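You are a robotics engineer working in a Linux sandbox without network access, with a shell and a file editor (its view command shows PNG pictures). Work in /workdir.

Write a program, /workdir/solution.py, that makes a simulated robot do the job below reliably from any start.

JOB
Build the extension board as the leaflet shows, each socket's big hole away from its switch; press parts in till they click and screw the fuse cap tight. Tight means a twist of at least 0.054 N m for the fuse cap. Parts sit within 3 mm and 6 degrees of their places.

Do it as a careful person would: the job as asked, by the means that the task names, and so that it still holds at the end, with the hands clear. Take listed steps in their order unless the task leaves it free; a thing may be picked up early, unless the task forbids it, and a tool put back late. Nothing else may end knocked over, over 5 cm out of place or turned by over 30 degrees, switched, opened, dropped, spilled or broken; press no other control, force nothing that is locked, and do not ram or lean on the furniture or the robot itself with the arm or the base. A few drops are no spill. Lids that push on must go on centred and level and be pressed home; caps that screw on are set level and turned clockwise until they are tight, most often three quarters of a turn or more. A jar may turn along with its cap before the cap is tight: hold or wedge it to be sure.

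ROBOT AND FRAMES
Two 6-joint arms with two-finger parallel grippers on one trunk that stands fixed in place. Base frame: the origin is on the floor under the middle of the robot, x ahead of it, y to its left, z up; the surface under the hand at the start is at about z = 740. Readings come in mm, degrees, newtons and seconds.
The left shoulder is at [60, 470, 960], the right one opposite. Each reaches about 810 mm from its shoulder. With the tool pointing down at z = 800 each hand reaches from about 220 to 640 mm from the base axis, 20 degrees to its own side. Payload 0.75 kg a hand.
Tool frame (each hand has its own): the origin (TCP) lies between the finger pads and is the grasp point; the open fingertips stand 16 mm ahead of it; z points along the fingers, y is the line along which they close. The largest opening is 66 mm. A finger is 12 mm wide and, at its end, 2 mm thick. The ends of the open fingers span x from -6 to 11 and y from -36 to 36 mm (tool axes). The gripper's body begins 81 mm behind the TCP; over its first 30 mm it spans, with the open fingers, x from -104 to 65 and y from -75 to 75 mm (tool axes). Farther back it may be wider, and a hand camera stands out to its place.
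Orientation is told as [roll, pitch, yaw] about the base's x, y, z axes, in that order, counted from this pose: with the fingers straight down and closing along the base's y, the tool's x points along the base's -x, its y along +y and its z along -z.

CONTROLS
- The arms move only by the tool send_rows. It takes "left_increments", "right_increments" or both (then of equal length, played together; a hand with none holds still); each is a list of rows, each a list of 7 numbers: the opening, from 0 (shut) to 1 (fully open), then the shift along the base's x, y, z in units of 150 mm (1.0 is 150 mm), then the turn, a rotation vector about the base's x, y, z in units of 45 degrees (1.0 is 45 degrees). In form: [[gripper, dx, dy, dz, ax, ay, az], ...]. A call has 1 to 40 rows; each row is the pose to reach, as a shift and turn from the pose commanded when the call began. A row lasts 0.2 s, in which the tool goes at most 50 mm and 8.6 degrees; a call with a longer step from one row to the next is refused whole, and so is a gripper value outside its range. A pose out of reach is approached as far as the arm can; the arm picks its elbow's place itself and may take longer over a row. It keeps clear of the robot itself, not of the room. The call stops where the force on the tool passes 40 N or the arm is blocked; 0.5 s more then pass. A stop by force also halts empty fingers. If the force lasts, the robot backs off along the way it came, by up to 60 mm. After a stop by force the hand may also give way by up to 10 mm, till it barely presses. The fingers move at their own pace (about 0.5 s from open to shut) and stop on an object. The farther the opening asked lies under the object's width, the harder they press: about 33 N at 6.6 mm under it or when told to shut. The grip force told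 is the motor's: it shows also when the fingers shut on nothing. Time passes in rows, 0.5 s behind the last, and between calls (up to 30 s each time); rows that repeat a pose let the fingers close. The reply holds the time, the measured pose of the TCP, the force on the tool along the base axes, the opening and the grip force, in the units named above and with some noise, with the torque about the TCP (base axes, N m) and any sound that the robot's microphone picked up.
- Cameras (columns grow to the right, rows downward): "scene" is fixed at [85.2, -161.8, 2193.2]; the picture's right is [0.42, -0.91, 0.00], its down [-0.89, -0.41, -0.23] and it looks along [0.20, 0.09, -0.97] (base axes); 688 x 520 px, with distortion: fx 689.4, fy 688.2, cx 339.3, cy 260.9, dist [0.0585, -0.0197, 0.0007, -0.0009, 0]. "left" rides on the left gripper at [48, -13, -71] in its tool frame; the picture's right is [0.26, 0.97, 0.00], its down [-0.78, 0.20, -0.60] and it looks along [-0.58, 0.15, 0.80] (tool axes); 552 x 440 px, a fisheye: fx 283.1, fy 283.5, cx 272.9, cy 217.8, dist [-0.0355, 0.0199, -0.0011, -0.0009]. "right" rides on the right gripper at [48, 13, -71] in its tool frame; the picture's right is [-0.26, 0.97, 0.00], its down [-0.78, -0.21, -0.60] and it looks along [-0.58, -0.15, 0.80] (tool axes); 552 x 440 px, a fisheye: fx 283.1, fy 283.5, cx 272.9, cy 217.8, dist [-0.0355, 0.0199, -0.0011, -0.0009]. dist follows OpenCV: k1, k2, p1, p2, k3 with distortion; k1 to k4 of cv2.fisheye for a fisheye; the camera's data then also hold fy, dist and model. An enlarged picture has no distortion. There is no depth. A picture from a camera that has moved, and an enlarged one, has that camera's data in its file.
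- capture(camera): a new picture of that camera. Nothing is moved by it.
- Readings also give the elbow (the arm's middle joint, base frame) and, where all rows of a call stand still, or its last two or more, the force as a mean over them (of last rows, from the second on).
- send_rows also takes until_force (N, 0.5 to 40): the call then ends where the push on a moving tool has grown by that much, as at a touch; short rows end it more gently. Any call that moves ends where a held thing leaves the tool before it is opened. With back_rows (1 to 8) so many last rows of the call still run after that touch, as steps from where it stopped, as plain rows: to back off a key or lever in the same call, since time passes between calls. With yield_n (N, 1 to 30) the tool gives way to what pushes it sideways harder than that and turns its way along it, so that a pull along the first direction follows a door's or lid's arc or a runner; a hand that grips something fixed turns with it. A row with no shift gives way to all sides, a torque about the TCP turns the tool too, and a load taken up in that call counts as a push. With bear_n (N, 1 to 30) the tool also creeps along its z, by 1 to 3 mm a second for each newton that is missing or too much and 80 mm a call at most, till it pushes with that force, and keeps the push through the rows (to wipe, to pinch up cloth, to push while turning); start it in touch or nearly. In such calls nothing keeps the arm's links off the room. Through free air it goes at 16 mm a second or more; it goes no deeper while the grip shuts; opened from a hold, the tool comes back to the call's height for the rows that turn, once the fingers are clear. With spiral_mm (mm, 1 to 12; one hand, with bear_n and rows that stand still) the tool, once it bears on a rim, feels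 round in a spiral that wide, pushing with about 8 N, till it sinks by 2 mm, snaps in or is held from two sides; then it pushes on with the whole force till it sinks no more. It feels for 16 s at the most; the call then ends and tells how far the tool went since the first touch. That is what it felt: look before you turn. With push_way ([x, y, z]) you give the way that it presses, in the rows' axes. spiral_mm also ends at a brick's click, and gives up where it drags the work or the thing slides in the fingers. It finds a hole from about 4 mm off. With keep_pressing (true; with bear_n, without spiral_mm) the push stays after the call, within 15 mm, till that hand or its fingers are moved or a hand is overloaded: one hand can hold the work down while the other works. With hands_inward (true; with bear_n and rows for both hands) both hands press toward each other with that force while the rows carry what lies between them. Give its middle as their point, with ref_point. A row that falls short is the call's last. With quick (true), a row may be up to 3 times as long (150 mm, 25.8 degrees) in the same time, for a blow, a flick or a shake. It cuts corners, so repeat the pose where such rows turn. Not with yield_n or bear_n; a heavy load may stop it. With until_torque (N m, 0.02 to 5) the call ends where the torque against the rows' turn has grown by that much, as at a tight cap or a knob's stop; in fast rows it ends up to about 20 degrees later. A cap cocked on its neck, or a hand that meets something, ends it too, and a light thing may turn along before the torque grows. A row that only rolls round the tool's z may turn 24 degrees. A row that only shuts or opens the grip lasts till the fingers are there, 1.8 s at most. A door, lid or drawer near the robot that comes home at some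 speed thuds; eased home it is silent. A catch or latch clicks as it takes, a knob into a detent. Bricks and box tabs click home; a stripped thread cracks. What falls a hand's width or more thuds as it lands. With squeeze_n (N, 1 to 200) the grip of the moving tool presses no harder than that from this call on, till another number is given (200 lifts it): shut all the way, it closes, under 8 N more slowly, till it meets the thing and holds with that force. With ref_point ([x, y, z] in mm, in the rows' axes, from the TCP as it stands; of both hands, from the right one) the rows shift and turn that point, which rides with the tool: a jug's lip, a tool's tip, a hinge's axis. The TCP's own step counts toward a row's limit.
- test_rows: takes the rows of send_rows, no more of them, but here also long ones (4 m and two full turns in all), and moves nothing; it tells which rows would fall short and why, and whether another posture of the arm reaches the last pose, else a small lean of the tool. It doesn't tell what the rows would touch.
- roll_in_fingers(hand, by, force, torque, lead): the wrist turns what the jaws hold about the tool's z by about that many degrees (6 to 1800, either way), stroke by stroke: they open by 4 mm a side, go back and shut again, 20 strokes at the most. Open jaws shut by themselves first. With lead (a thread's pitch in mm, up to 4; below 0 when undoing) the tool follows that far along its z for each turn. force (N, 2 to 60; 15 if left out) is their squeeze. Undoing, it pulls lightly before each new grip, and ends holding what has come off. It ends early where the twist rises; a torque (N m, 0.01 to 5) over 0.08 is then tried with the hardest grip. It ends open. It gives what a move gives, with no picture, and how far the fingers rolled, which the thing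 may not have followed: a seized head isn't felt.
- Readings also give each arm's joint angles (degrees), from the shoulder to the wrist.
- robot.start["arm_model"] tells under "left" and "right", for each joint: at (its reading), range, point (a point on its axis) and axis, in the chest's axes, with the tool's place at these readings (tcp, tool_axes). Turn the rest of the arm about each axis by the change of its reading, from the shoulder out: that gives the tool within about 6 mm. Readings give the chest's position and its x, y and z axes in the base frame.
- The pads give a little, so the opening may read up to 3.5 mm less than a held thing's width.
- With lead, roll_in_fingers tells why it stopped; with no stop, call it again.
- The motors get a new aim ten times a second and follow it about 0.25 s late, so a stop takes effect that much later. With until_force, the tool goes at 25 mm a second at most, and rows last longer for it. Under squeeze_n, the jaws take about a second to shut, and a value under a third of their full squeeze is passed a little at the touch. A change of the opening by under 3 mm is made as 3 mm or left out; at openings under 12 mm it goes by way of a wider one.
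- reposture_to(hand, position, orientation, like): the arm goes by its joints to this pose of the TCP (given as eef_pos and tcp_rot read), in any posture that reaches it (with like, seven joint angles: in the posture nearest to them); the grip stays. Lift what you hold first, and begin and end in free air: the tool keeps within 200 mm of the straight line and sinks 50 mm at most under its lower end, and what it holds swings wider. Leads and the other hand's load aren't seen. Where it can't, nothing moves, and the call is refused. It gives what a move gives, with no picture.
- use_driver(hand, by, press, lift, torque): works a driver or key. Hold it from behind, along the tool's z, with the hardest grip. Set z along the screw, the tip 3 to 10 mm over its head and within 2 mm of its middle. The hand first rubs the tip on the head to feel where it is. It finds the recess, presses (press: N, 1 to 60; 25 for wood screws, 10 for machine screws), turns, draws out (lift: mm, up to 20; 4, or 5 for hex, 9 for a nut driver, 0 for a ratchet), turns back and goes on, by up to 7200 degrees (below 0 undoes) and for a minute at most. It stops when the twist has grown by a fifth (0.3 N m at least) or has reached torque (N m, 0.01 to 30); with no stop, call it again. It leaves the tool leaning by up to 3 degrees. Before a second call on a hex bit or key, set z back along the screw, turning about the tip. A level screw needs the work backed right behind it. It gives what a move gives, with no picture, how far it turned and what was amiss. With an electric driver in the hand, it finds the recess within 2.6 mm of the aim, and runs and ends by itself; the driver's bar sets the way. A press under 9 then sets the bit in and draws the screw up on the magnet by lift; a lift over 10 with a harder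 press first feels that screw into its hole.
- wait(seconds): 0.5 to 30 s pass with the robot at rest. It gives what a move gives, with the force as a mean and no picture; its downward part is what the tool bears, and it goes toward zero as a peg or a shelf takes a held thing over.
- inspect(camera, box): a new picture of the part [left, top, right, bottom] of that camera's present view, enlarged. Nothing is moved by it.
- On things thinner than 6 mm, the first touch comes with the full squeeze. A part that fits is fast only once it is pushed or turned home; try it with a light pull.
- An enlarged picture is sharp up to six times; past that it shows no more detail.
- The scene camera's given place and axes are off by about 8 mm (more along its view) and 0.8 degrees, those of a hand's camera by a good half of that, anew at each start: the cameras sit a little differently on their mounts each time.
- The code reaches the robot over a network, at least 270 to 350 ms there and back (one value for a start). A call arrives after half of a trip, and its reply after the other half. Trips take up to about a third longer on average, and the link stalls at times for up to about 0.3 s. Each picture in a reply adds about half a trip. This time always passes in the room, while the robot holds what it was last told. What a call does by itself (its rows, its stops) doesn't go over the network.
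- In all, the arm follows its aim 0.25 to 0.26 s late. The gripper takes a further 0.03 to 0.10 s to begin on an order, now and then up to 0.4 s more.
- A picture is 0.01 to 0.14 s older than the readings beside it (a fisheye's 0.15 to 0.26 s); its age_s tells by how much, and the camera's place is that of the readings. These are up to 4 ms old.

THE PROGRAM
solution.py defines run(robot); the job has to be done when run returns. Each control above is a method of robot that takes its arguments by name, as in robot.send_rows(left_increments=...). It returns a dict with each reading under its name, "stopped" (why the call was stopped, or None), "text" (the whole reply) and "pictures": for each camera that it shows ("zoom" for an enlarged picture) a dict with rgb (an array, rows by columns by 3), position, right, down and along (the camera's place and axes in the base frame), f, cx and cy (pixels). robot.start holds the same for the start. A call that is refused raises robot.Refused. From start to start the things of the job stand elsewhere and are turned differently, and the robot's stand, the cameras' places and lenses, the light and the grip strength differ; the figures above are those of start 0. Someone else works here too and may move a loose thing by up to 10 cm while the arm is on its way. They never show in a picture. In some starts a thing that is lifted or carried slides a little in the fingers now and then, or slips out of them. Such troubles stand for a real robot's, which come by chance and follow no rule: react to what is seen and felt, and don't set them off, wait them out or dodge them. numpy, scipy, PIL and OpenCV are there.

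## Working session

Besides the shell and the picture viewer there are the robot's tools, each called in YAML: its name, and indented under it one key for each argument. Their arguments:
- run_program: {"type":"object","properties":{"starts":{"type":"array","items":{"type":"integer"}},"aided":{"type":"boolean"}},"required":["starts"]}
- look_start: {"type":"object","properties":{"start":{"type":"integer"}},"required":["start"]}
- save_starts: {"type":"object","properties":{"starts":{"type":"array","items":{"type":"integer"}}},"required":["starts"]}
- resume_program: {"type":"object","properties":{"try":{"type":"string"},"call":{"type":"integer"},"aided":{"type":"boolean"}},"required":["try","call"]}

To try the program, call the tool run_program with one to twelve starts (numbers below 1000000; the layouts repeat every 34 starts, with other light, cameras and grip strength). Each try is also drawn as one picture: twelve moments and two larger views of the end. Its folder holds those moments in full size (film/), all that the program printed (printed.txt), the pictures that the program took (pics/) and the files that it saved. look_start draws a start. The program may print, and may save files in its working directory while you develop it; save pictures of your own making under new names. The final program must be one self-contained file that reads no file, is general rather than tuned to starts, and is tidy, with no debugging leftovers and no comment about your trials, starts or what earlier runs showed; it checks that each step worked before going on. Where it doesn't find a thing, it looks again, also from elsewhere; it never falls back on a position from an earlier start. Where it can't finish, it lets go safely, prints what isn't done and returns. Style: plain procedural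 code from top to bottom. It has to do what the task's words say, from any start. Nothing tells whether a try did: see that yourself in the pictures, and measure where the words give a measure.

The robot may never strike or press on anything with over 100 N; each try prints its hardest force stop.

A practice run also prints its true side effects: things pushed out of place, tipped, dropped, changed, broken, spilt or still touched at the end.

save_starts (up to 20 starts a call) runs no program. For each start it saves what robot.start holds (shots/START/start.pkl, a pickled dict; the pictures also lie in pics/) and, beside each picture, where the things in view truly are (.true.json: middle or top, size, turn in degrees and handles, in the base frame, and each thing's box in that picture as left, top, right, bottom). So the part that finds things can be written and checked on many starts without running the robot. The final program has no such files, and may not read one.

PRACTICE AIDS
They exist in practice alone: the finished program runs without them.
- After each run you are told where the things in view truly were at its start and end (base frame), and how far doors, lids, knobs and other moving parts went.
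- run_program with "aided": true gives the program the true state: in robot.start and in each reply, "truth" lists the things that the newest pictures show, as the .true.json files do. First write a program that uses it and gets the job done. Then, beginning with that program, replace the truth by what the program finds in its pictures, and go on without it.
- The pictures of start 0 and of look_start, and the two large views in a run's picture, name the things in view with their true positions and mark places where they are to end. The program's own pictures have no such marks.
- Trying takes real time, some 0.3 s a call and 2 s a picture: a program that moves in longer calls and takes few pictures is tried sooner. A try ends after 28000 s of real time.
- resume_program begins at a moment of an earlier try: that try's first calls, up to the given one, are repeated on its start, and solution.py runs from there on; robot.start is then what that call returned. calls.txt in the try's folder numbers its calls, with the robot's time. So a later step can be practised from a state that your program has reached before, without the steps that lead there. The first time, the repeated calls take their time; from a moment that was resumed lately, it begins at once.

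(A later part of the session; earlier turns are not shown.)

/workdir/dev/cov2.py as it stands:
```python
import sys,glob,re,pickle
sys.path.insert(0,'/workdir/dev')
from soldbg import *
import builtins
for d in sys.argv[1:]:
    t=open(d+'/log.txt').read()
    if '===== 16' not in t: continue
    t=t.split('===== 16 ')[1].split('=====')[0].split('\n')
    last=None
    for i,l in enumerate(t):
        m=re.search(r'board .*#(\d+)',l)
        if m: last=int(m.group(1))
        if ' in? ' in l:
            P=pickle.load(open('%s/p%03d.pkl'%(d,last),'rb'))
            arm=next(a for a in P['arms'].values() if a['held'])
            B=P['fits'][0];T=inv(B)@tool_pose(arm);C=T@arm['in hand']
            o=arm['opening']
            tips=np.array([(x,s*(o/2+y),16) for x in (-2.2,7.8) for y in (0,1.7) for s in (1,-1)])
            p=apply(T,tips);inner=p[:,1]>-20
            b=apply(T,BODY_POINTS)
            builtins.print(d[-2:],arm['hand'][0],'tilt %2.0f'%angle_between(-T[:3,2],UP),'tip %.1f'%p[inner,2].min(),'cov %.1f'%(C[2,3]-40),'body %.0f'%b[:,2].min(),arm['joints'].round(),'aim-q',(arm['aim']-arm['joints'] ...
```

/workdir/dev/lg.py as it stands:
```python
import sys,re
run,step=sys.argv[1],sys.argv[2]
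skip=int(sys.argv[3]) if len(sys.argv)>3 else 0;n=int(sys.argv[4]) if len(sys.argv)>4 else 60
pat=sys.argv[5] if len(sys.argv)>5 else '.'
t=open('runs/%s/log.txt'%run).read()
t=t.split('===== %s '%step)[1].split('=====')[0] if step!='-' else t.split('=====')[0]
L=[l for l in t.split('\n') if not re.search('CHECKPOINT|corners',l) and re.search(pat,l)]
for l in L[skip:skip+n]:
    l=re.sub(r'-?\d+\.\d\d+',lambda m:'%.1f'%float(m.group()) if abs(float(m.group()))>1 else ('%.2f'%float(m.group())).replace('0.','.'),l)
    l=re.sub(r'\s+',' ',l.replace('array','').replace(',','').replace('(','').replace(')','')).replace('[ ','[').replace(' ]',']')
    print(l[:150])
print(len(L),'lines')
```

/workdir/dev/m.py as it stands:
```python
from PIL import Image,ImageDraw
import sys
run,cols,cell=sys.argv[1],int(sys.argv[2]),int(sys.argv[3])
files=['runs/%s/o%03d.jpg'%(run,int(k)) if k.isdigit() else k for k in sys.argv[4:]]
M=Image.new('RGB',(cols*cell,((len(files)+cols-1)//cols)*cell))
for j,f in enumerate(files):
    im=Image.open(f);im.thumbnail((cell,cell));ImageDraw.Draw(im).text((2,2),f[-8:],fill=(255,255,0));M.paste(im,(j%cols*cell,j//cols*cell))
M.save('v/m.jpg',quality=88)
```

```bash
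cd /workdir; python3 dev/cov2.py runs/077_start81 | tail -5; python3 dev/cov2.py runs/077_start79 | tail -2; python3 dev/lg.py 077_start81 16 0 22 '.' | cut -c1-130; python3 dev/m.py 077_start81 2 800 204 205
```

```text
81 r tilt 22 tip 56.1 cov 12.4 body 115 [ 52.  56.  50.  16.  55. 137.] aim-q [ 0.2  0.4 -0.9 -0.2 -0.1  0.3] F [ 2. -0. 13.]
81 r tilt 16 tip 56.7 cov 13.0 body 129 [ 54.  63.  35.  11.  68. 142.] aim-q [ 0.1  0.1 -0.2 -0.1 -0.2 -0. ] F [ 4.  4. 12.]
81 r tilt 16 tip 56.7 cov 13.0 body 129 [ 53.  62.  36.  11.  67. 142.] aim-q [ 0.2 -0.  -0.4  0.2 -0.7 -0.2] F [-3. -4.  7.]
81 r tilt 16 tip 54.2 cov 10.7 body 126 [ 53.  61.  38.  11.  66. 142.] aim-q [ 0.3  0.1 -1.   0.   0.   0.3] F [0. 0. 7.]
81 r tilt 16 tip 51.6 cov 8.1 body 123 [ 53.  62.  38.  12.  66. 142.] aim-q [ 0.2 -0.5 -0.3  0.3 -0.5 -0.1] F [-7. -9.  2.]
79 r tilt 33 tip 56.9 cov 13.3 body 90 [ 52.  64.  37.  27.  55. 131.] aim-q [-0.1 -0.  -0.6  0.7 -0.4 -0.8] F [-3. -7.  5.]
79 r tilt 34 tip 51.1 cov 6.9 body 80 [ 52.  63.  40.  30.  52. 128.] aim-q [ 0.1  0.4 -2.3  0.1  1.3  0.3] F [-3. -5.  2.]
cover 
[799] plan cover right True 0.6 56.8 66 [497. -331.6 740.] [420.1 57.3 790.8] tilts [20 20] 
[805] look cover .88 [5.5 -5.1 .97 -.12 0.3 .01] #198
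[812] at grasp [-1.5 -.58 -.87 -.16 .49 -.35] [-2.9 -0.5 2.3] 
[813] shut 56.0 56.8 [-1.1 -.35 -.98 -.05 0.3 -.22] [-1.8 0.3 2.7] 
[815] in hand cover [.89 .94 0.9] [.15 .27 .07 -.62 .02 -.52] #199
[815] aside [0 0 40] 2.5 
[820] in hand cover [.63 .77 .69] [.23 .17 -.05 -.75 .37 -.11] #200
[820] board .86 [.64 -.57 -.96 -0. .49 -0.1] #201
[826] in hand cover [.51 .85 .79] [.03 .16 .09 -.66 -.07 -.39] #202
[826] board .86 [-.43 -.76 -.14 .22 -.08 .06] #203
[829] above [-0.7 -.17 15.7 .01 -.06 .03] 
[832] lowered [-.77 .43 10.5 .01 .05 -.07] 
[836] in hand cover [.86 0.9 .82] [.11 .08 .13 -.53 -.16 -.42] #204
[836] board .89 [.09 .36 .38 -0. -.18 -.02] #205
[836] in? 10.8 [-.37 .55 10.5 -.28 -.03 .02] 
[841] lifted .91 .25 #206
[841] aside [0 0 40] 2.5 
[846] in hand cover [.86 .88 .84] [.07 .25 .13 -.58 -.19 -.49] #207
[846] board .86 [-.06 -.12 .43 .01 .31 -.02] #208
[852] in hand cover [.88 0.9 0.8] [.03 .08 .04 -.51 -.22 -.42] #209
[852] board .92 [-.49 -.09 -.66 .05 -.13 .13] #210
121 lines
```

View /workdir/v/m.jpg

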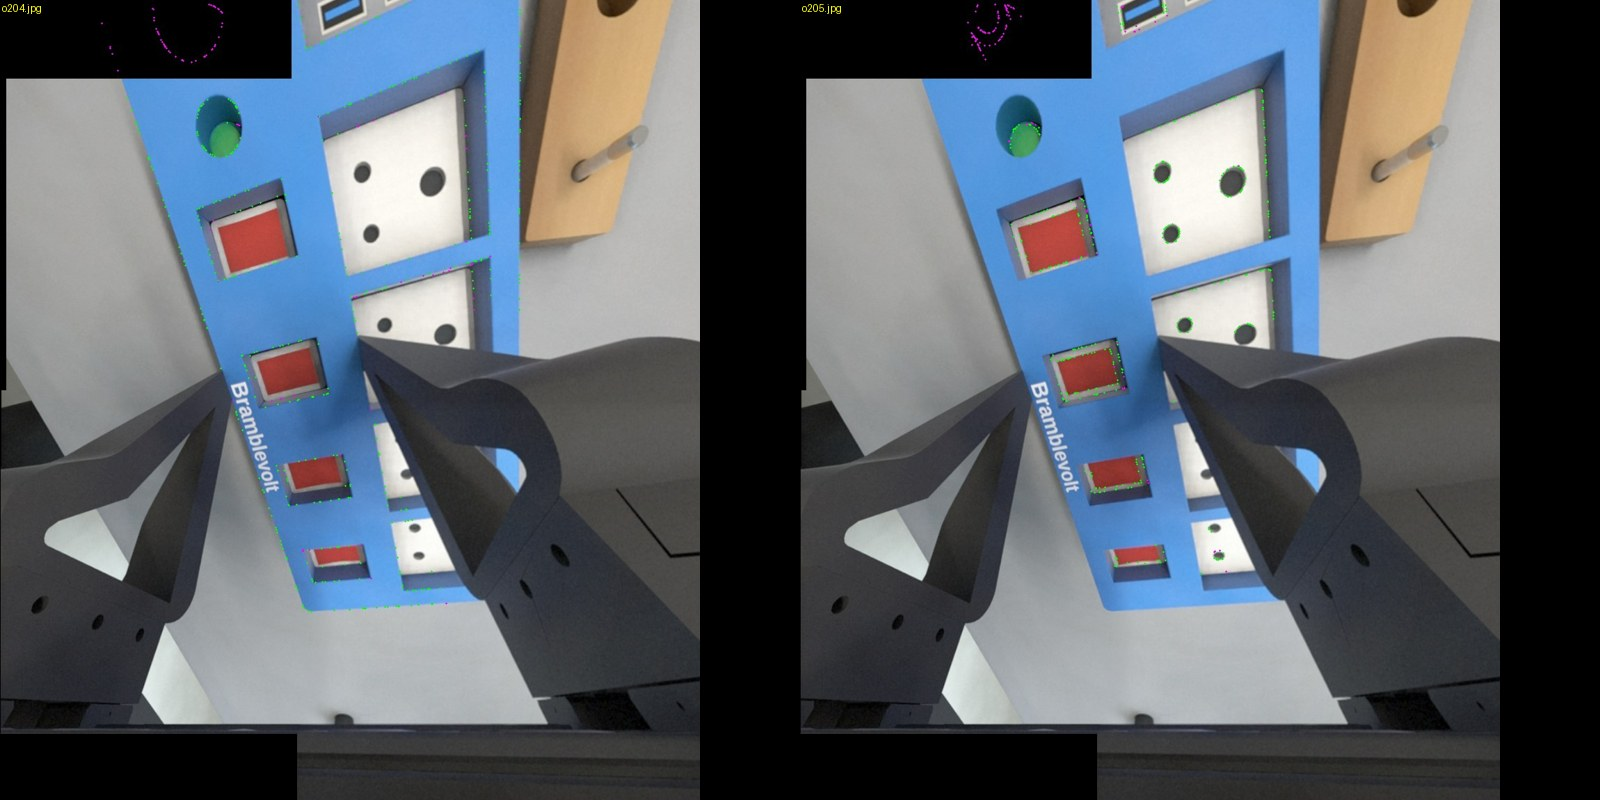

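```bash
cd /workdir && ls && wc -l src/* && cat build.sh && free -m && ls runs | tail -30
```

```text
__pycache__
build.sh
dev
mont.py
pics
runs
shots
solution.py
src
src_049
src_bak_061
src_bak_064
src_bak_066
src_bak_070
src_bak_073
src_old
start0
v
   128 src/00_base.py
    88 src/10_shapes.py
   106 src/15_parts.py
   288 src/20_vision.py
   141 src/30_arms.py
   106 src/40_looking.py
   235 src/45_finding.py
    95 src/50_clearance.py
   184 src/55_moving.py
    70 src/60_calibrating.py
   239 src/65_planning.py
   182 src/70_surveying.py
   234 src/75_handling.py
   316 src/80_inserting.py
    58 src/85_screwing.py
   123 src/90_main.py
  2593 total
#!/bin/bash
cd /workdir; cat src/[0-9]*.py dev/tracing.py "$@" > solution.py; python3 -m py_compile solution.py
               total        used        free      shared  buff/cache   available
Mem:            3984         428        2876          13         975        3556
Swap:              0           0           0
071_start71
071_start72
072_start68
073_start51
074_start73
074_start74
074_start75
074_start76
074_start77
074_start78
074_start79
074_start80
074_start81
074_start82
074_start83
074_start84
075_start55
076_start56
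077_start76
077_start79
077_start80
077_start81
077_start85
077_start86
077_start87
077_start88
077_start89
077_start90
077_start91
077_start92
```

```bash
cd /workdir && cat src/00* src/10* 2>/dev/null | head -400
```

```text
"""Builds the extension board with two arms.

Every part is found by fitting a small solid model to enlarged pictures. The scene camera
gives the map of the table; the hand cameras guide each grasp and each insertion.
Lengths are in mm, angles in degrees, and poses are 4 x 4 matrices in the base frame.
"""
import contextlib
import itertools

import cv2
import numpy as np
from scipy.linalg import block_diag
from scipy.optimize import linprog
from scipy.spatial.transform import Rotation

cv2.setNumThreads(1)

DEG = np.pi / 180
TABLE = 740.0
HANDS = ("left", "right")
UP = np.array([0.0, 0.0, 1.0])


class Setback(Exception):
    """Something didn't go as planned: the hands are cleared and the table is looked over afresh."""


# ---------------------------------------------------------------- poses

def rot(vector):
    """Rotation matrix of a rotation vector in degrees."""
    return cv2.Rodrigues(np.asarray(vector, float) * DEG)[0]


def rotvec(R):
    return Rotation.from_matrix(R).as_rotvec() / DEG


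def turn(axis, angle):
    """Rotation about one axis. Like the functions below it, it also takes whole arrays."""
    angle = np.asarray(angle) * DEG
    R = np.zeros((*angle.shape, 3, 3))
    i, j = (axis + 1) % 3, (axis + 2) % 3
    R[..., axis, axis] = 1
    R[..., i, i] = R[..., j, j] = np.cos(angle)
    R[..., j, i] = np.sin(angle)
    R[..., i, j] = -R[..., j, i]
    return R


def rx(angle):
    return turn(0, angle)


def ry(angle):
    return turn(1, angle)


def rz(angle):
    return turn(2, angle)


def pose(R=np.eye(3), p=(0, 0, 0)):
    T = np.zeros((*np.broadcast_shapes(R.shape[:-2], np.shape(p)[:-1]), 4, 4))
    T[..., :3, :3], T[..., :3, 3], T[..., 3, 3] = R, p, 1
    return T


def at(x, y, z, yaw=0.0):
    return pose(rz(yaw), (x, y, z))


def inv(T):
    R = T[..., :3, :3].swapaxes(-1, -2)
    return pose(R, -(R @ T[..., :3, 3:])[..., 0])


def apply(T, points):
    return np.asarray(points, float) @ T[..., :3, :3].swapaxes(-1, -2) + (T[:, None, :3, 3] if T.ndim > 2 else T[:3, 3])


def shifted(T, shift):
    return pose(T[..., :3, :3], T[..., :3, 3] + shift)


def raised(T, height):
    return shifted(T, np.multiply.outer(height, UP))


def nudged(T, twist):
    """T shifted by twist[:3] and turned about its own origin by twist[3:], in base axes."""
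    return pose(rot(twist[3:]) @ T[:3, :3], T[:3, 3] + twist[:3])


def twist_to(A, B):
    """The twist that nudges A onto B."""
    return np.r_[B[:3, 3] - A[:3, 3], rotvec(B[:3, :3] @ A[:3, :3].T)]


def norm(vector):
    return float(np.linalg.norm(vector))


def angle_between(a, b):
    return np.arctan2(norm(np.cross(a, b)), np.dot(a, b)) / DEG


def wrap(angle):
    return (angle + 180) % 360 - 180


def heading(vector):
    vector = np.asarray(vector)
    return np.arctan2(vector[..., 1], vector[..., 0]) / DEG


def lever(offset):
    """Carries a twist about one point over to a point that lies at this offset from it."""
    L = np.eye(6)
    L[:3, 3:] = np.cross(np.eye(3), offset).T * DEG
    return L


def spread(shift, turn):
    """Covariance of a pose from the standard deviations of its shift and its turn."""
    return np.diag(np.r_[np.broadcast_to(shift, 3), np.broadcast_to(turn, 3)] ** 2.0)


# ---------------------------------------------------------------- solid models

NEAR = 12.0
COLOURS = {name: np.array(rgb, float) for name, rgb in {
    "table": (125, 125, 123), "shaded table": (103, 103, 102), "white": (210, 205, 195), "ivory": (185, 181, 168),
    "floor": (156, 152, 140), "shade": (68, 67, 63), "clip": (165, 160, 147), "grey": (135, 135, 135),
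    "dark": (45, 46, 46), "black": (28, 28, 28), "steel": (170, 168, 165), "red": (175, 45, 36),
    "rocker": (155, 48, 42), "green": (52, 140, 65), "blue": (58, 110, 180), "orange": (195, 108, 38),
    "brass": (120, 92, 28), "wood": (146, 108, 66)}.items()}
OPPONENT = np.array([[0.58, 1.0, 0.6], [0.58, -1.0, 0.6], [0.58, 0.0, -1.2]], np.float32)


def rectangle(length, width, x=0.0, y=0.0, radius=0.0):
    corners = []
    for k, (sx, sy) in enumerate(((1, 1), (-1, 1), (-1, -1), (1, -1))):
        for angle in np.linspace(0, 90, 4 if radius > 2 else 2) if radius else (0,):
            corners.append((x + sx * (length / 2 - radius) + radius * np.cos((90 * k + angle) * DEG),
                            y + sy * (width / 2 - radius) + radius * np.sin((90 * k + angle) * DEG)))
    return np.array(corners)


def circle(diameter, x=0.0, y=0.0):
    angles = np.arange(24) * 15 * DEG
    return np.c_[np.cos(angles), np.sin(angles)] * diameter * 0.503 + (x, y)


def level(outline, z):
    return np.c_[outline, np.full(len(outline), z)]


def patch(outline, z, colour):
    """A printed mark: one face that looks upward. A face is (rings, colour, starts a surface)."""
    return [([level(outline, z + 0.1)], colour, True)]


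def walls(low, high, colour):
    """The faces between two rings; those that meet at a slight angle make one surface."""
    faces = []
    for k in range(len(low)):
        j = (k + 1) % len(low)
        corner = angle_between(low[k] - low[k - 1], low[j] - low[k]) > 35
        faces.append(([np.array([low[k], low[j], high[j], high[k]])], colour, corner or k == 0))
    return faces


def prism(outline, bottom, top, colour, holes=()):
    rings = [outline] + [hole[::-1] for hole in holes]
    faces = [([level(ring, top) for ring in rings], colour, True),
             ([level(ring[::-1], bottom) for ring in rings], colour, True)]
    for ring in rings:
        faces += walls(level(ring, bottom), level(ring, top), colour)
    return faces


def lathe(profile, x=0.0, y=0.0):
    """A round part from (diameter, height, colour of the face that ends there), going up its outside."""
    rings = [level(circle(diameter, x, y), z) for diameter, z, _ in profile]
    faces = [([rings[0][::-1]], profile[0][2], True), ([rings[-1]], profile[-1][2], True)]
    for low, high, (diameter, z, colour) in zip(rings, rings[1:], profile[1:]):
        if low[0, 2] == z:
            faces.append(([low, high[::-1]] if low[0, 0] > high[0, 0] else [high[::-1], low], colour, True))
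        else:
            faces += walls(low, high, colour)
    return faces


def placed(faces, T):
    return [([apply(T, ring) for ring in rings], colour, new) for rings, colour, new in faces]


def solid(faces):
    """Packs faces into the arrays that are drawn."""
    points, slices, normals, count = [], [], [], 0
    for rings, _, _ in faces:
        normal = np.cross(rings[0], np.roll(rings[0], -1, 0)).sum(0)
        normals.append(normal / norm(normal))
        slices.append([])
        for ring in rings:
            slices[-1].append(slice(count, count + len(ring)))
            points.append(ring)
            count += len(ring)
    return {"points": np.vstack(points), "rings": slices, "normals": np.array(normals),
            "starts": np.array([rings[0].start for rings in slices]),
            "colours": np.array([COLOURS[colour] for _, colour, _ in faces]),
            "shiny": np.array([colour == "steel" for _, colour, _ in faces]),
            "surfaces": np.cumsum([new for _, _, new in faces]) - 1}
```

```bash
cd /workdir && cat src/15* src/30* src/50*
```

```text
# ---------------------------------------------------------------- the parts
# The board's frame has its origin under the middle of the shell, x along its length away from the
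# surge guard and y toward the sockets. Each part's frame has its origin under its middle.

COLUMNS = (-56, -4, 48, 100)
RAIL_PLACES = {"live rail": (-27, "red"), "neutral rail": (0, "dark"), "earth rail": (27, "green")}
SHELL_WALL = prism(rectangle(268, 112, radius=4.8), 0, 34, "ivory", [rectangle(260.3, 104.3)])


def shell_faces():
    faces = SHELL_WALL + prism(rectangle(260.8, 104.8), 0.5, 6, "floor")
    for y, colour in RAIL_PLACES.values():
        faces += patch(rectangle(168, 12, 20, y), 6, colour)
        for end in (1, -1):
            faces += prism(rectangle(3, 18.5, 20 + end * 102, y), 6, 13, "clip")
            for side in (1, -1):
                faces += prism(rectangle(14, 2.8, 20 + end * 93.7, y + side * 8), 6, 13, "clip")
    faces += prism(rectangle(30.7, 46.5, -108), 6, 11.6, "clip", [rectangle(25, 41, -108)])
    return faces + patch(rectangle(22, 36, -108), 6, "orange")


def rail_faces(colour):
    faces = prism(rectangle(200, 12), 0, 3.5, colour) + prism(rectangle(196, 7.7), 3.5, 15.3, colour)
    faces += patch(rectangle(188, 2.2), 15.3, "brass")
    for k in range(4):
        faces += prism(rectangle(9, 5.4, (k - 1.5) * 52), 15.3, 16, "brass")
    return faces


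def plate_holes(socket, switch, charger, holder, lamp):
    holes = [rectangle(*charger, -106, 24), circle(holder, -113, -30), circle(lamp, -86, -30)]
    for x in COLUMNS:
        holes += [rectangle(*socket, x, 24), rectangle(*switch, x, -30)]
    return holes


def module_faces(body, head, colour):
    """The edges are slightly rounded, so the boxes are drawn a trifle smaller than they are."""
    return (prism(rectangle(*np.subtract(body, 0.4)), 0.1, 16, "dark")
            + prism(rectangle(*np.subtract(head, 0.2), radius=1.1), 16, 27.9, colour))


def charger_faces():
    faces = module_faces((18, 40), (22, 45), "grey")
    for y in (9.5, -9.5):
        faces += patch(rectangle(7, 13.6, 0, y), 27.9, "white") + patch(rectangle(5.4, 12, 0, y), 28, "black")
    return faces


def cap_faces():
    """Its chamfer makes one surface with its side: of the two edges, only that of the top shows well."""
    faces = lathe([(22.3, 0, "dark"), (22.3, 22.3, "dark"), (20.4, 23.3, "dark")])
    return faces[:3] + [(rings, colour, False) for rings, colour, _ in faces[3:]]


FUSE_IN_BLOCK = at(55, 0, 4)


def block_faces():
    return prism(rectangle(159.8, 35.8, radius=1.5), 0, 16, "wood",
                 [circle(11.4, -55), circle(15.2, 0), circle(8.3, 55)])


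# Sections of a finger in the tool's frame: z, its span in x, and its span outward from the pad.
FINGER = np.array([(16, -2.2, 7.8, 0, 1.7), (-14, -13.4, 13.5, 3.1, 15.6), (-35, -30, 26, 4, 25),
                   (-80, -33, 28, 4, 30)])


def finger_faces(opening):
    """The two fingers in the tool's frame, a little larger than they are."""
    faces = []
    for side in (1, -1):
        rings = []
        for z, x0, x1, y0, y1 in FINGER + (1, -1.2, 1.2, -0.8, 1):
            low, high = sorted((side * (opening / 2 + y0), side * (opening / 2 + y1)))
            rings.append(np.array([(x1, high, z), (x0, high, z), (x0, low, z), (x1, low, z)]))
        faces += [([rings[0]], "black", True)]
        for end, root in zip(rings, rings[1:]):
            faces += walls(root, end, "black")
    return faces


FACES = {
    "shell": shell_faces(),
    **{name: rail_faces(colour) for name, (_, colour) in RAIL_PLACES.items()},
    "surge guard": prism(rectangle(23.8, 39.8, radius=1.2), 0.1, 15.9, "orange"),
    "frame": prism(rectangle(268, 112, radius=4.5), 5, 11, "dark",
                   plate_holes((37, 41), (19, 26), (19, 41), 15, 11)),
    "charger": charger_faces(),
    "socket": module_faces((36, 40), (44, 45), "white") + patch(circle(8.3, 0, 11.7), 27.9, "black")
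    + patch(circle(5.9, 9.5, -10.5), 27.9, "black") + patch(circle(5.9, -9.5, -10.5), 27.9, "black"),
    "switch": module_faces((18, 25), (22, 30), "white") + prism(rectangle(15.8, 23.8), 27.9, 28.9, "rocker"),
    "holder": lathe([(11.6, 0, "dark"), (14, 1.2, "dark"), (14, 16, "dark"), (19.6, 16, "dark"), (19.6, 28, "dark"),
                     (12.1, 28, "dark"), (12.1, 36, "brass")]) + patch(circle(7), 36, "black"),
    "lamp": lathe([(8.2, 0, "dark"), (10, 1, "dark"), (10, 16, "dark"), (14, 16, "green"), (14, 28.4, "green"),
                   (11.1, 30, "green")]),
    "cover": prism(rectangle(268, 112, radius=4.8), 0, 10, "blue",
                   plate_holes((45.4, 46.4), (23.4, 31.4), (23.4, 46.4), 21, 15)),
    "fuse": lathe([(4.8, 0, "steel"), (6, 0.6, "steel"), (6, 7, "steel"), (5.8, 7.1, "white"), (5.8, 24.9, "white"),
                   (6, 25, "steel"), (6, 31.4, "steel"), (4.8, 32, "steel")]),
    "cap": cap_faces(),
    "block": block_faces(),
}
MODELS = {name: solid(faces) for name, faces in FACES.items()}


# ---------------------------------------------------------------- the arms
# Joint angles are those that the motors read. An arm's calibration turns them into true poses.
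# The joints are soft, so a motor's aim has to lead the joint by its friction, sag and load.

SHOULDERS = {"left": np.array([60.0, 470.0, 960.0]), "right": np.array([60.0, -470.0, 960.0])}
CAMERA_PLACES = {"left": (48, -12.7, -71), "right": (48, 12.7, -71)}
UPPER_ARM = np.array([59.55, 0.0, 300.0])
FOREARM, WRIST = 300.0, 199.8
DOWN = np.diag([-1.0, 1.0, -1.0])
LOWEST = np.array([-165.0, -25.0, 20.0, -130.0, 16.0, -166.0])
HIGHEST = np.array([165.0, 71.5, 165.0, 130.0, 119.0, 166.0])
STIFFNESS = np.array([43.0, 265.0, 227.0, 10.0, 37.0, 10.0])
FULL_OPENING = 66.0


def forward(hand, q):
    R = rz(q[..., 0]) @ ry(q[..., 1])
    p = SHOULDERS[hand] + R @ UPPER_ARM
    R = R @ ry(q[..., 2])
    p = p + R[..., 2] * FOREARM
    R = R @ rz(q[..., 3]) @ ry(q[..., 4]) @ rz(q[..., 5])
    return pose(R, p + R[..., 2] * WRIST)


def backward(hand, T):
    """The joint angles for a pose, with the elbow up; the arm is stretched if it is too far."""
    wrist = T[..., :3, 3] - T[..., :3, 2] * WRIST - SHOULDERS[hand]
    upper, crank = np.hypot(UPPER_ARM[0], UPPER_ARM[2]), np.arctan2(UPPER_ARM[0], UPPER_ARM[2])
    cosine = np.clip(((wrist ** 2).sum(-1) - upper ** 2 - FOREARM ** 2) / (2 * upper * FOREARM), -1, 1)
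    bend = np.arccos(cosine)
    lean = (np.arctan2(np.hypot(wrist[..., 0], wrist[..., 1]), wrist[..., 2]) - crank
            - np.arctan2(FOREARM * np.sin(bend), upper + FOREARM * cosine))
    q = [heading(wrist), lean / DEG, (bend + crank) / DEG]
    M = ry(-q[1] - q[2]) @ rz(-q[0]) @ T[..., :3, :3]
    return np.stack(q + [heading(M[..., 2]), np.arccos(np.clip(M[..., 2, 2], -1, 1)) / DEG,
                         heading(M[..., 2, :2] * (-1, 1))], -1)


def leeway(q):
    """How far the joint angles lie within their ranges."""
    return np.minimum(q - LOWEST, HIGHEST - q).min(-1)


def true_pose(arm, q):
    return arm["foot"] @ forward(arm["hand"], q + arm["offsets"])


def tool_pose(arm):
    return true_pose(arm, arm["joints"])


def held_pose(arm):
    return tool_pose(arm) @ arm["in hand"]


def joints_for(arm, T):
    return backward(arm["hand"], inv(arm["foot"]) @ T) - arm["offsets"]


def lag(q, way):
    """By how much the aims lead the joints while these move this way (-1 to 1 for each)."""
    load = 0.84 * np.sin((q[1] + 11) * DEG) + 0.62 * np.sin((q[1] + q[2]) * DEG)
    load += 0.07 * (ry(q[1] + q[2]) @ rz(q[3]) @ ry(q[4]))[0, 2]
    friction = np.array([0.15, 0.15 + 0.6 * abs(load), 0.36, 0.17, 0.21, 0.1])
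    return np.array([0, -0.03 - load, -0.42, 0, 0, 0]) + friction * way


def strain(arm, q, point, force):
    """By how much the aims lead the joints while this point of the tool pushes with a force."""
    local = apply(inv(true_pose(arm, q)), point)
    motion = (apply(true_pose(arm, q + np.eye(6) * 0.01), local[None])[:, 0] - point) / (10 * DEG)
    return motion @ force / STIFFNESS / DEG


def given_pose(picture):
    axes = np.array([picture["right"], picture["down"], picture["along"]]).T
    return pose(Rotation.from_matrix(axes).as_matrix(), picture["position"])


def read_pose(reply, hand):
    roll, pitch, yaw = reply[hand + "_tcp_rot"]
    return pose(rz(yaw) @ ry(pitch) @ rx(roll) @ DOWN, reply[hand + "_eef_pos"])


def take_readings(world, reply):
    for hand, arm in world["arms"].items():
        arm["joints"] = backward(hand, read_pose(reply, hand))
        arm["opening"] = reply[hand + "_opening"]
        arm["force"] = np.array(reply[hand + "_wrist_force"])
    return reply


def new_arm(start, hand):
    """The camera's given place is shifted against the tool's reading, by the same amount in all postures."""
    lens, read = start["pictures"][hand], read_pose(start, hand)
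    camera = pose((inv(read) @ given_pose(lens))[:3, :3], CAMERA_PLACES[hand])
    return {"hand": hand, "offsets": np.zeros(6), "foot": np.eye(4), "lens error": np.eye(4), "lens": lens,
            "camera": camera, "camera shift": (given_pose(lens) - read @ camera)[:3, 3],
            "bias": np.zeros(6), "grip": FULL_OPENING, "held": None, "clicks": 0}


def reposture(world, arm, q):
    """Goes to joint angles through free air. Afterwards the commanded pose is known again."""
    T = forward(arm["hand"], q)
    sign = -1 if arm["hand"] == "left" else 1
    reply = world["robot"].reposture_to(
        hand=arm["hand"], position=T[:3, 3].tolist(),
        orientation=Rotation.from_matrix(T[:3, :3] @ DOWN).as_euler("xyz", degrees=True).tolist(),
        like=[float(angle) for angle in (sign * q[0], q[1], 0, q[2], sign * q[3], q[4], sign * q[5])])
    arm.update(aim=q, target=q, way=np.zeros(6), unsure=False)
    return take_readings(world, reply)


def play(world, arm, aims, **options):
    """Sends the motors through these aims, one to a row or more where the step is long."""
    hand = arm["hand"]
    path = [arm["aim"]]
    for q in aims:
        count = 1
        while True:
            steps = np.linspace(path[-1], q, count + 1)
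            poses = forward(hand, steps)
            twists = [twist_to(A, B) for A, B in zip(poses, poses[1:])]
            longest = max(max(norm(twist[:3]) / 46, norm(twist[3:]) / 8.2) for twist in twists)
            if longest <= 1:
                break
            count = max(count + 1, int(count * longest))
        path += list(steps[1:])
    for first in range(0, len(path) - 1, 40):
        poses = forward(hand, np.array(path[first:first + 41]))
        rows = [[arm["grip"] / FULL_OPENING, *(twist_to(poses[0], T) / np.repeat((150, 45), 3)).tolist()]
                for T in poses[1:]]
        reply = take_readings(world, world["robot"].send_rows(**{hand + "_increments": rows}, **options))
        arm["aim"] = path[first + len(rows)]
        arm["clicks"] += reply["text"].count("snap")
        if reply["stopped"] or "out of reach" in reply["text"]:
            arm.update(aim=arm["joints"], target=arm["joints"], way=np.zeros(6), unsure=True)
            break
    return reply


# ---------------------------------------------------------------- keeping clear of things
# The room is a map of heights with cells of 1 mm. What clears it stays clear when raised.

MAP_LOW, MAP_SIZE = np.array([100, -720]), np.array([820, 1600])
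MARGINS, TIGHT_MARGINS = (2, 5, 10), (1, 2, 6)
OVERHEAD = {"f": 1e6, "centre": np.zeros(2),
            "pose": pose(np.array([[0, 1, 0], [1, 0, 0], [0, 0, -1.0]]), (*MAP_LOW, TABLE + 1e6))}


def frame_points(x0, x1, y0, y1, z, spacing):
    """Points along the sides of a level rectangle."""
    corners = level(rectangle(x1 - x0, y1 - y0, (x0 + x1) / 2, (y0 + y1) / 2), z)
    return np.vstack([np.linspace(a, b, int(norm(b - a) / spacing) + 1, endpoint=False)
                      for a, b in zip(corners, np.roll(corners, 1, 0))])


def finger_points(heights, spacing):
    """Points on both fingers when they are shut."""
    half = np.vstack([frame_points(*(np.interp(-z, -FINGER[:, 0], FINGER[:, k]) for k in (1, 2, 3, 4)), z, spacing)
                      for z in heights]) + (0, 0.01, 0)
    return np.vstack([half, half * (1, -1, 1)])


FINGERTIP = np.array([2.8, 0, 16])
TIP_POINTS = finger_points((16, 12, 8, 3, -3, -9, -14), 7)
ROOT_POINTS = finger_points((-24, -35, -50, -65), 20)
BODY_POINTS = np.vstack([frame_points(*section, 18) for section in (
    (-35, 30, -75, 75, -81), (-35, 30, -75, 75, -115), (30, 66, -34, 34, -70), (30, 66, -34, 34, -97),
    (-104, -70, -23, 23, -88), (-117, -70, -23, 23, -108), (-110, -60, -23, 23, -135),
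    (-40, 40, -40, 40, -160), (-40, 40, -45, 45, -210))])


def opened(points, opening):
    return points + np.sign(points[:, 1:2]) * (0, opening / 2, 0)


def room_heights(world):
    """The table, the robot's stand, the wall and the leaflet."""
    x, y = np.ogrid[:MAP_SIZE[0], :MAP_SIZE[1]]
    x, y = x + MAP_LOW[0], y + MAP_LOW[1]
    heights = np.full(MAP_SIZE, TABLE, np.float32)
    stand = np.mean([apply(arm["foot"], SHOULDERS[hand]) for hand, arm in world["arms"].items()], 0)
    heights[(x < stand[0] + 118) & (np.abs(y - stand[1]) < 620)] = 834
    heights[np.hypot(x - stand[0], np.abs(y - stand[1]) - 470) < 115] = 940
    foot = world["leaflet"]
    behind, along = ((x - foot[0, 3]) * foot[0, k] + (y - foot[1, 3]) * foot[1, k] for k in (0, 1))
    sheet = (behind > -6) & (np.abs(along) < LEAFLET_WIDTH / 2 + 15)
    heights[sheet] = TABLE + np.minimum((behind[sheet] + 10) / np.tan(27 * DEG), 280)
    heights[:, y[0] > world["wall"]] = 2000
    return heights


def relief(world, without=()):
    """The heights of the room and its things, grown sideways by each of the margins."""
    things = [(MODELS[thing["kind"]], thing["pose"]) for thing in world["things"]
              if thing["state"] in STANDING and not any(thing is other for other in without)]
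    nearness = draw(OVERHEAD, things, (0, 0, *MAP_SIZE[::-1]))[0].astype(float)
    heights = np.maximum(world["room"], TABLE + 1e6 - 1 / np.maximum(nearness, 1e-9)).astype(np.float32)
    maps = []
    for step in np.diff((0, *world.get("margins", MARGINS))):
        heights = cv2.dilate(heights, cv2.getStructuringElement(cv2.MORPH_ELLIPSE, (2 * int(step) + 1,) * 2))
        maps.append(heights)
    return maps


def clearances(maps, poses, points):
    """For each map and each pose, how high the lowest of these points stays above the map."""
    gaps = np.zeros((len(maps), len(poses)), np.float32)
    points = points.T.astype(np.float32)
    for first in range(0, len(poses), 2000):
        T = poses[first:first + 2000].astype(np.float32)
        x, y, z = (T[:, k, :3] @ points + T[:, k, 3:] for k in range(3))
        cells = (np.clip((x + np.float32(0.5 - MAP_LOW[0])).astype(np.int32), 0, MAP_SIZE[0] - 1) * MAP_SIZE[1]
                 + np.clip((y + np.float32(0.5 - MAP_LOW[1])).astype(np.int32), 0, MAP_SIZE[1] - 1))
        for k, heights in enumerate(maps):
            gaps[k, first:first + 2000] = (z - heights.take(cells)).min(1)
    return gaps


def near_stand(arm, q, points, margin=0):
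    """True where the robot, by its own reckoning, would not let these points come so near to its stand."""
    X = apply(forward(arm["hand"], q), points)
    return ((X[..., 0] < 183 + margin) & (X[..., 2] < 840 + margin)).any(-1)


def hand_points(arm):
    """Points on the whole hand and on what it holds."""
    points = [opened(TIP_POINTS, arm["opening"]), opened(ROOT_POINTS, arm["opening"]), BODY_POINTS]
    if arm["held"]:
        low, high = bounds(arm["held"]["kind"])
        points += [apply(arm["in hand"], frame_points(low[0], high[0], low[1], high[1], z, 12))
                   for z in (low[2], high[2])]
    return np.vstack(points)
```

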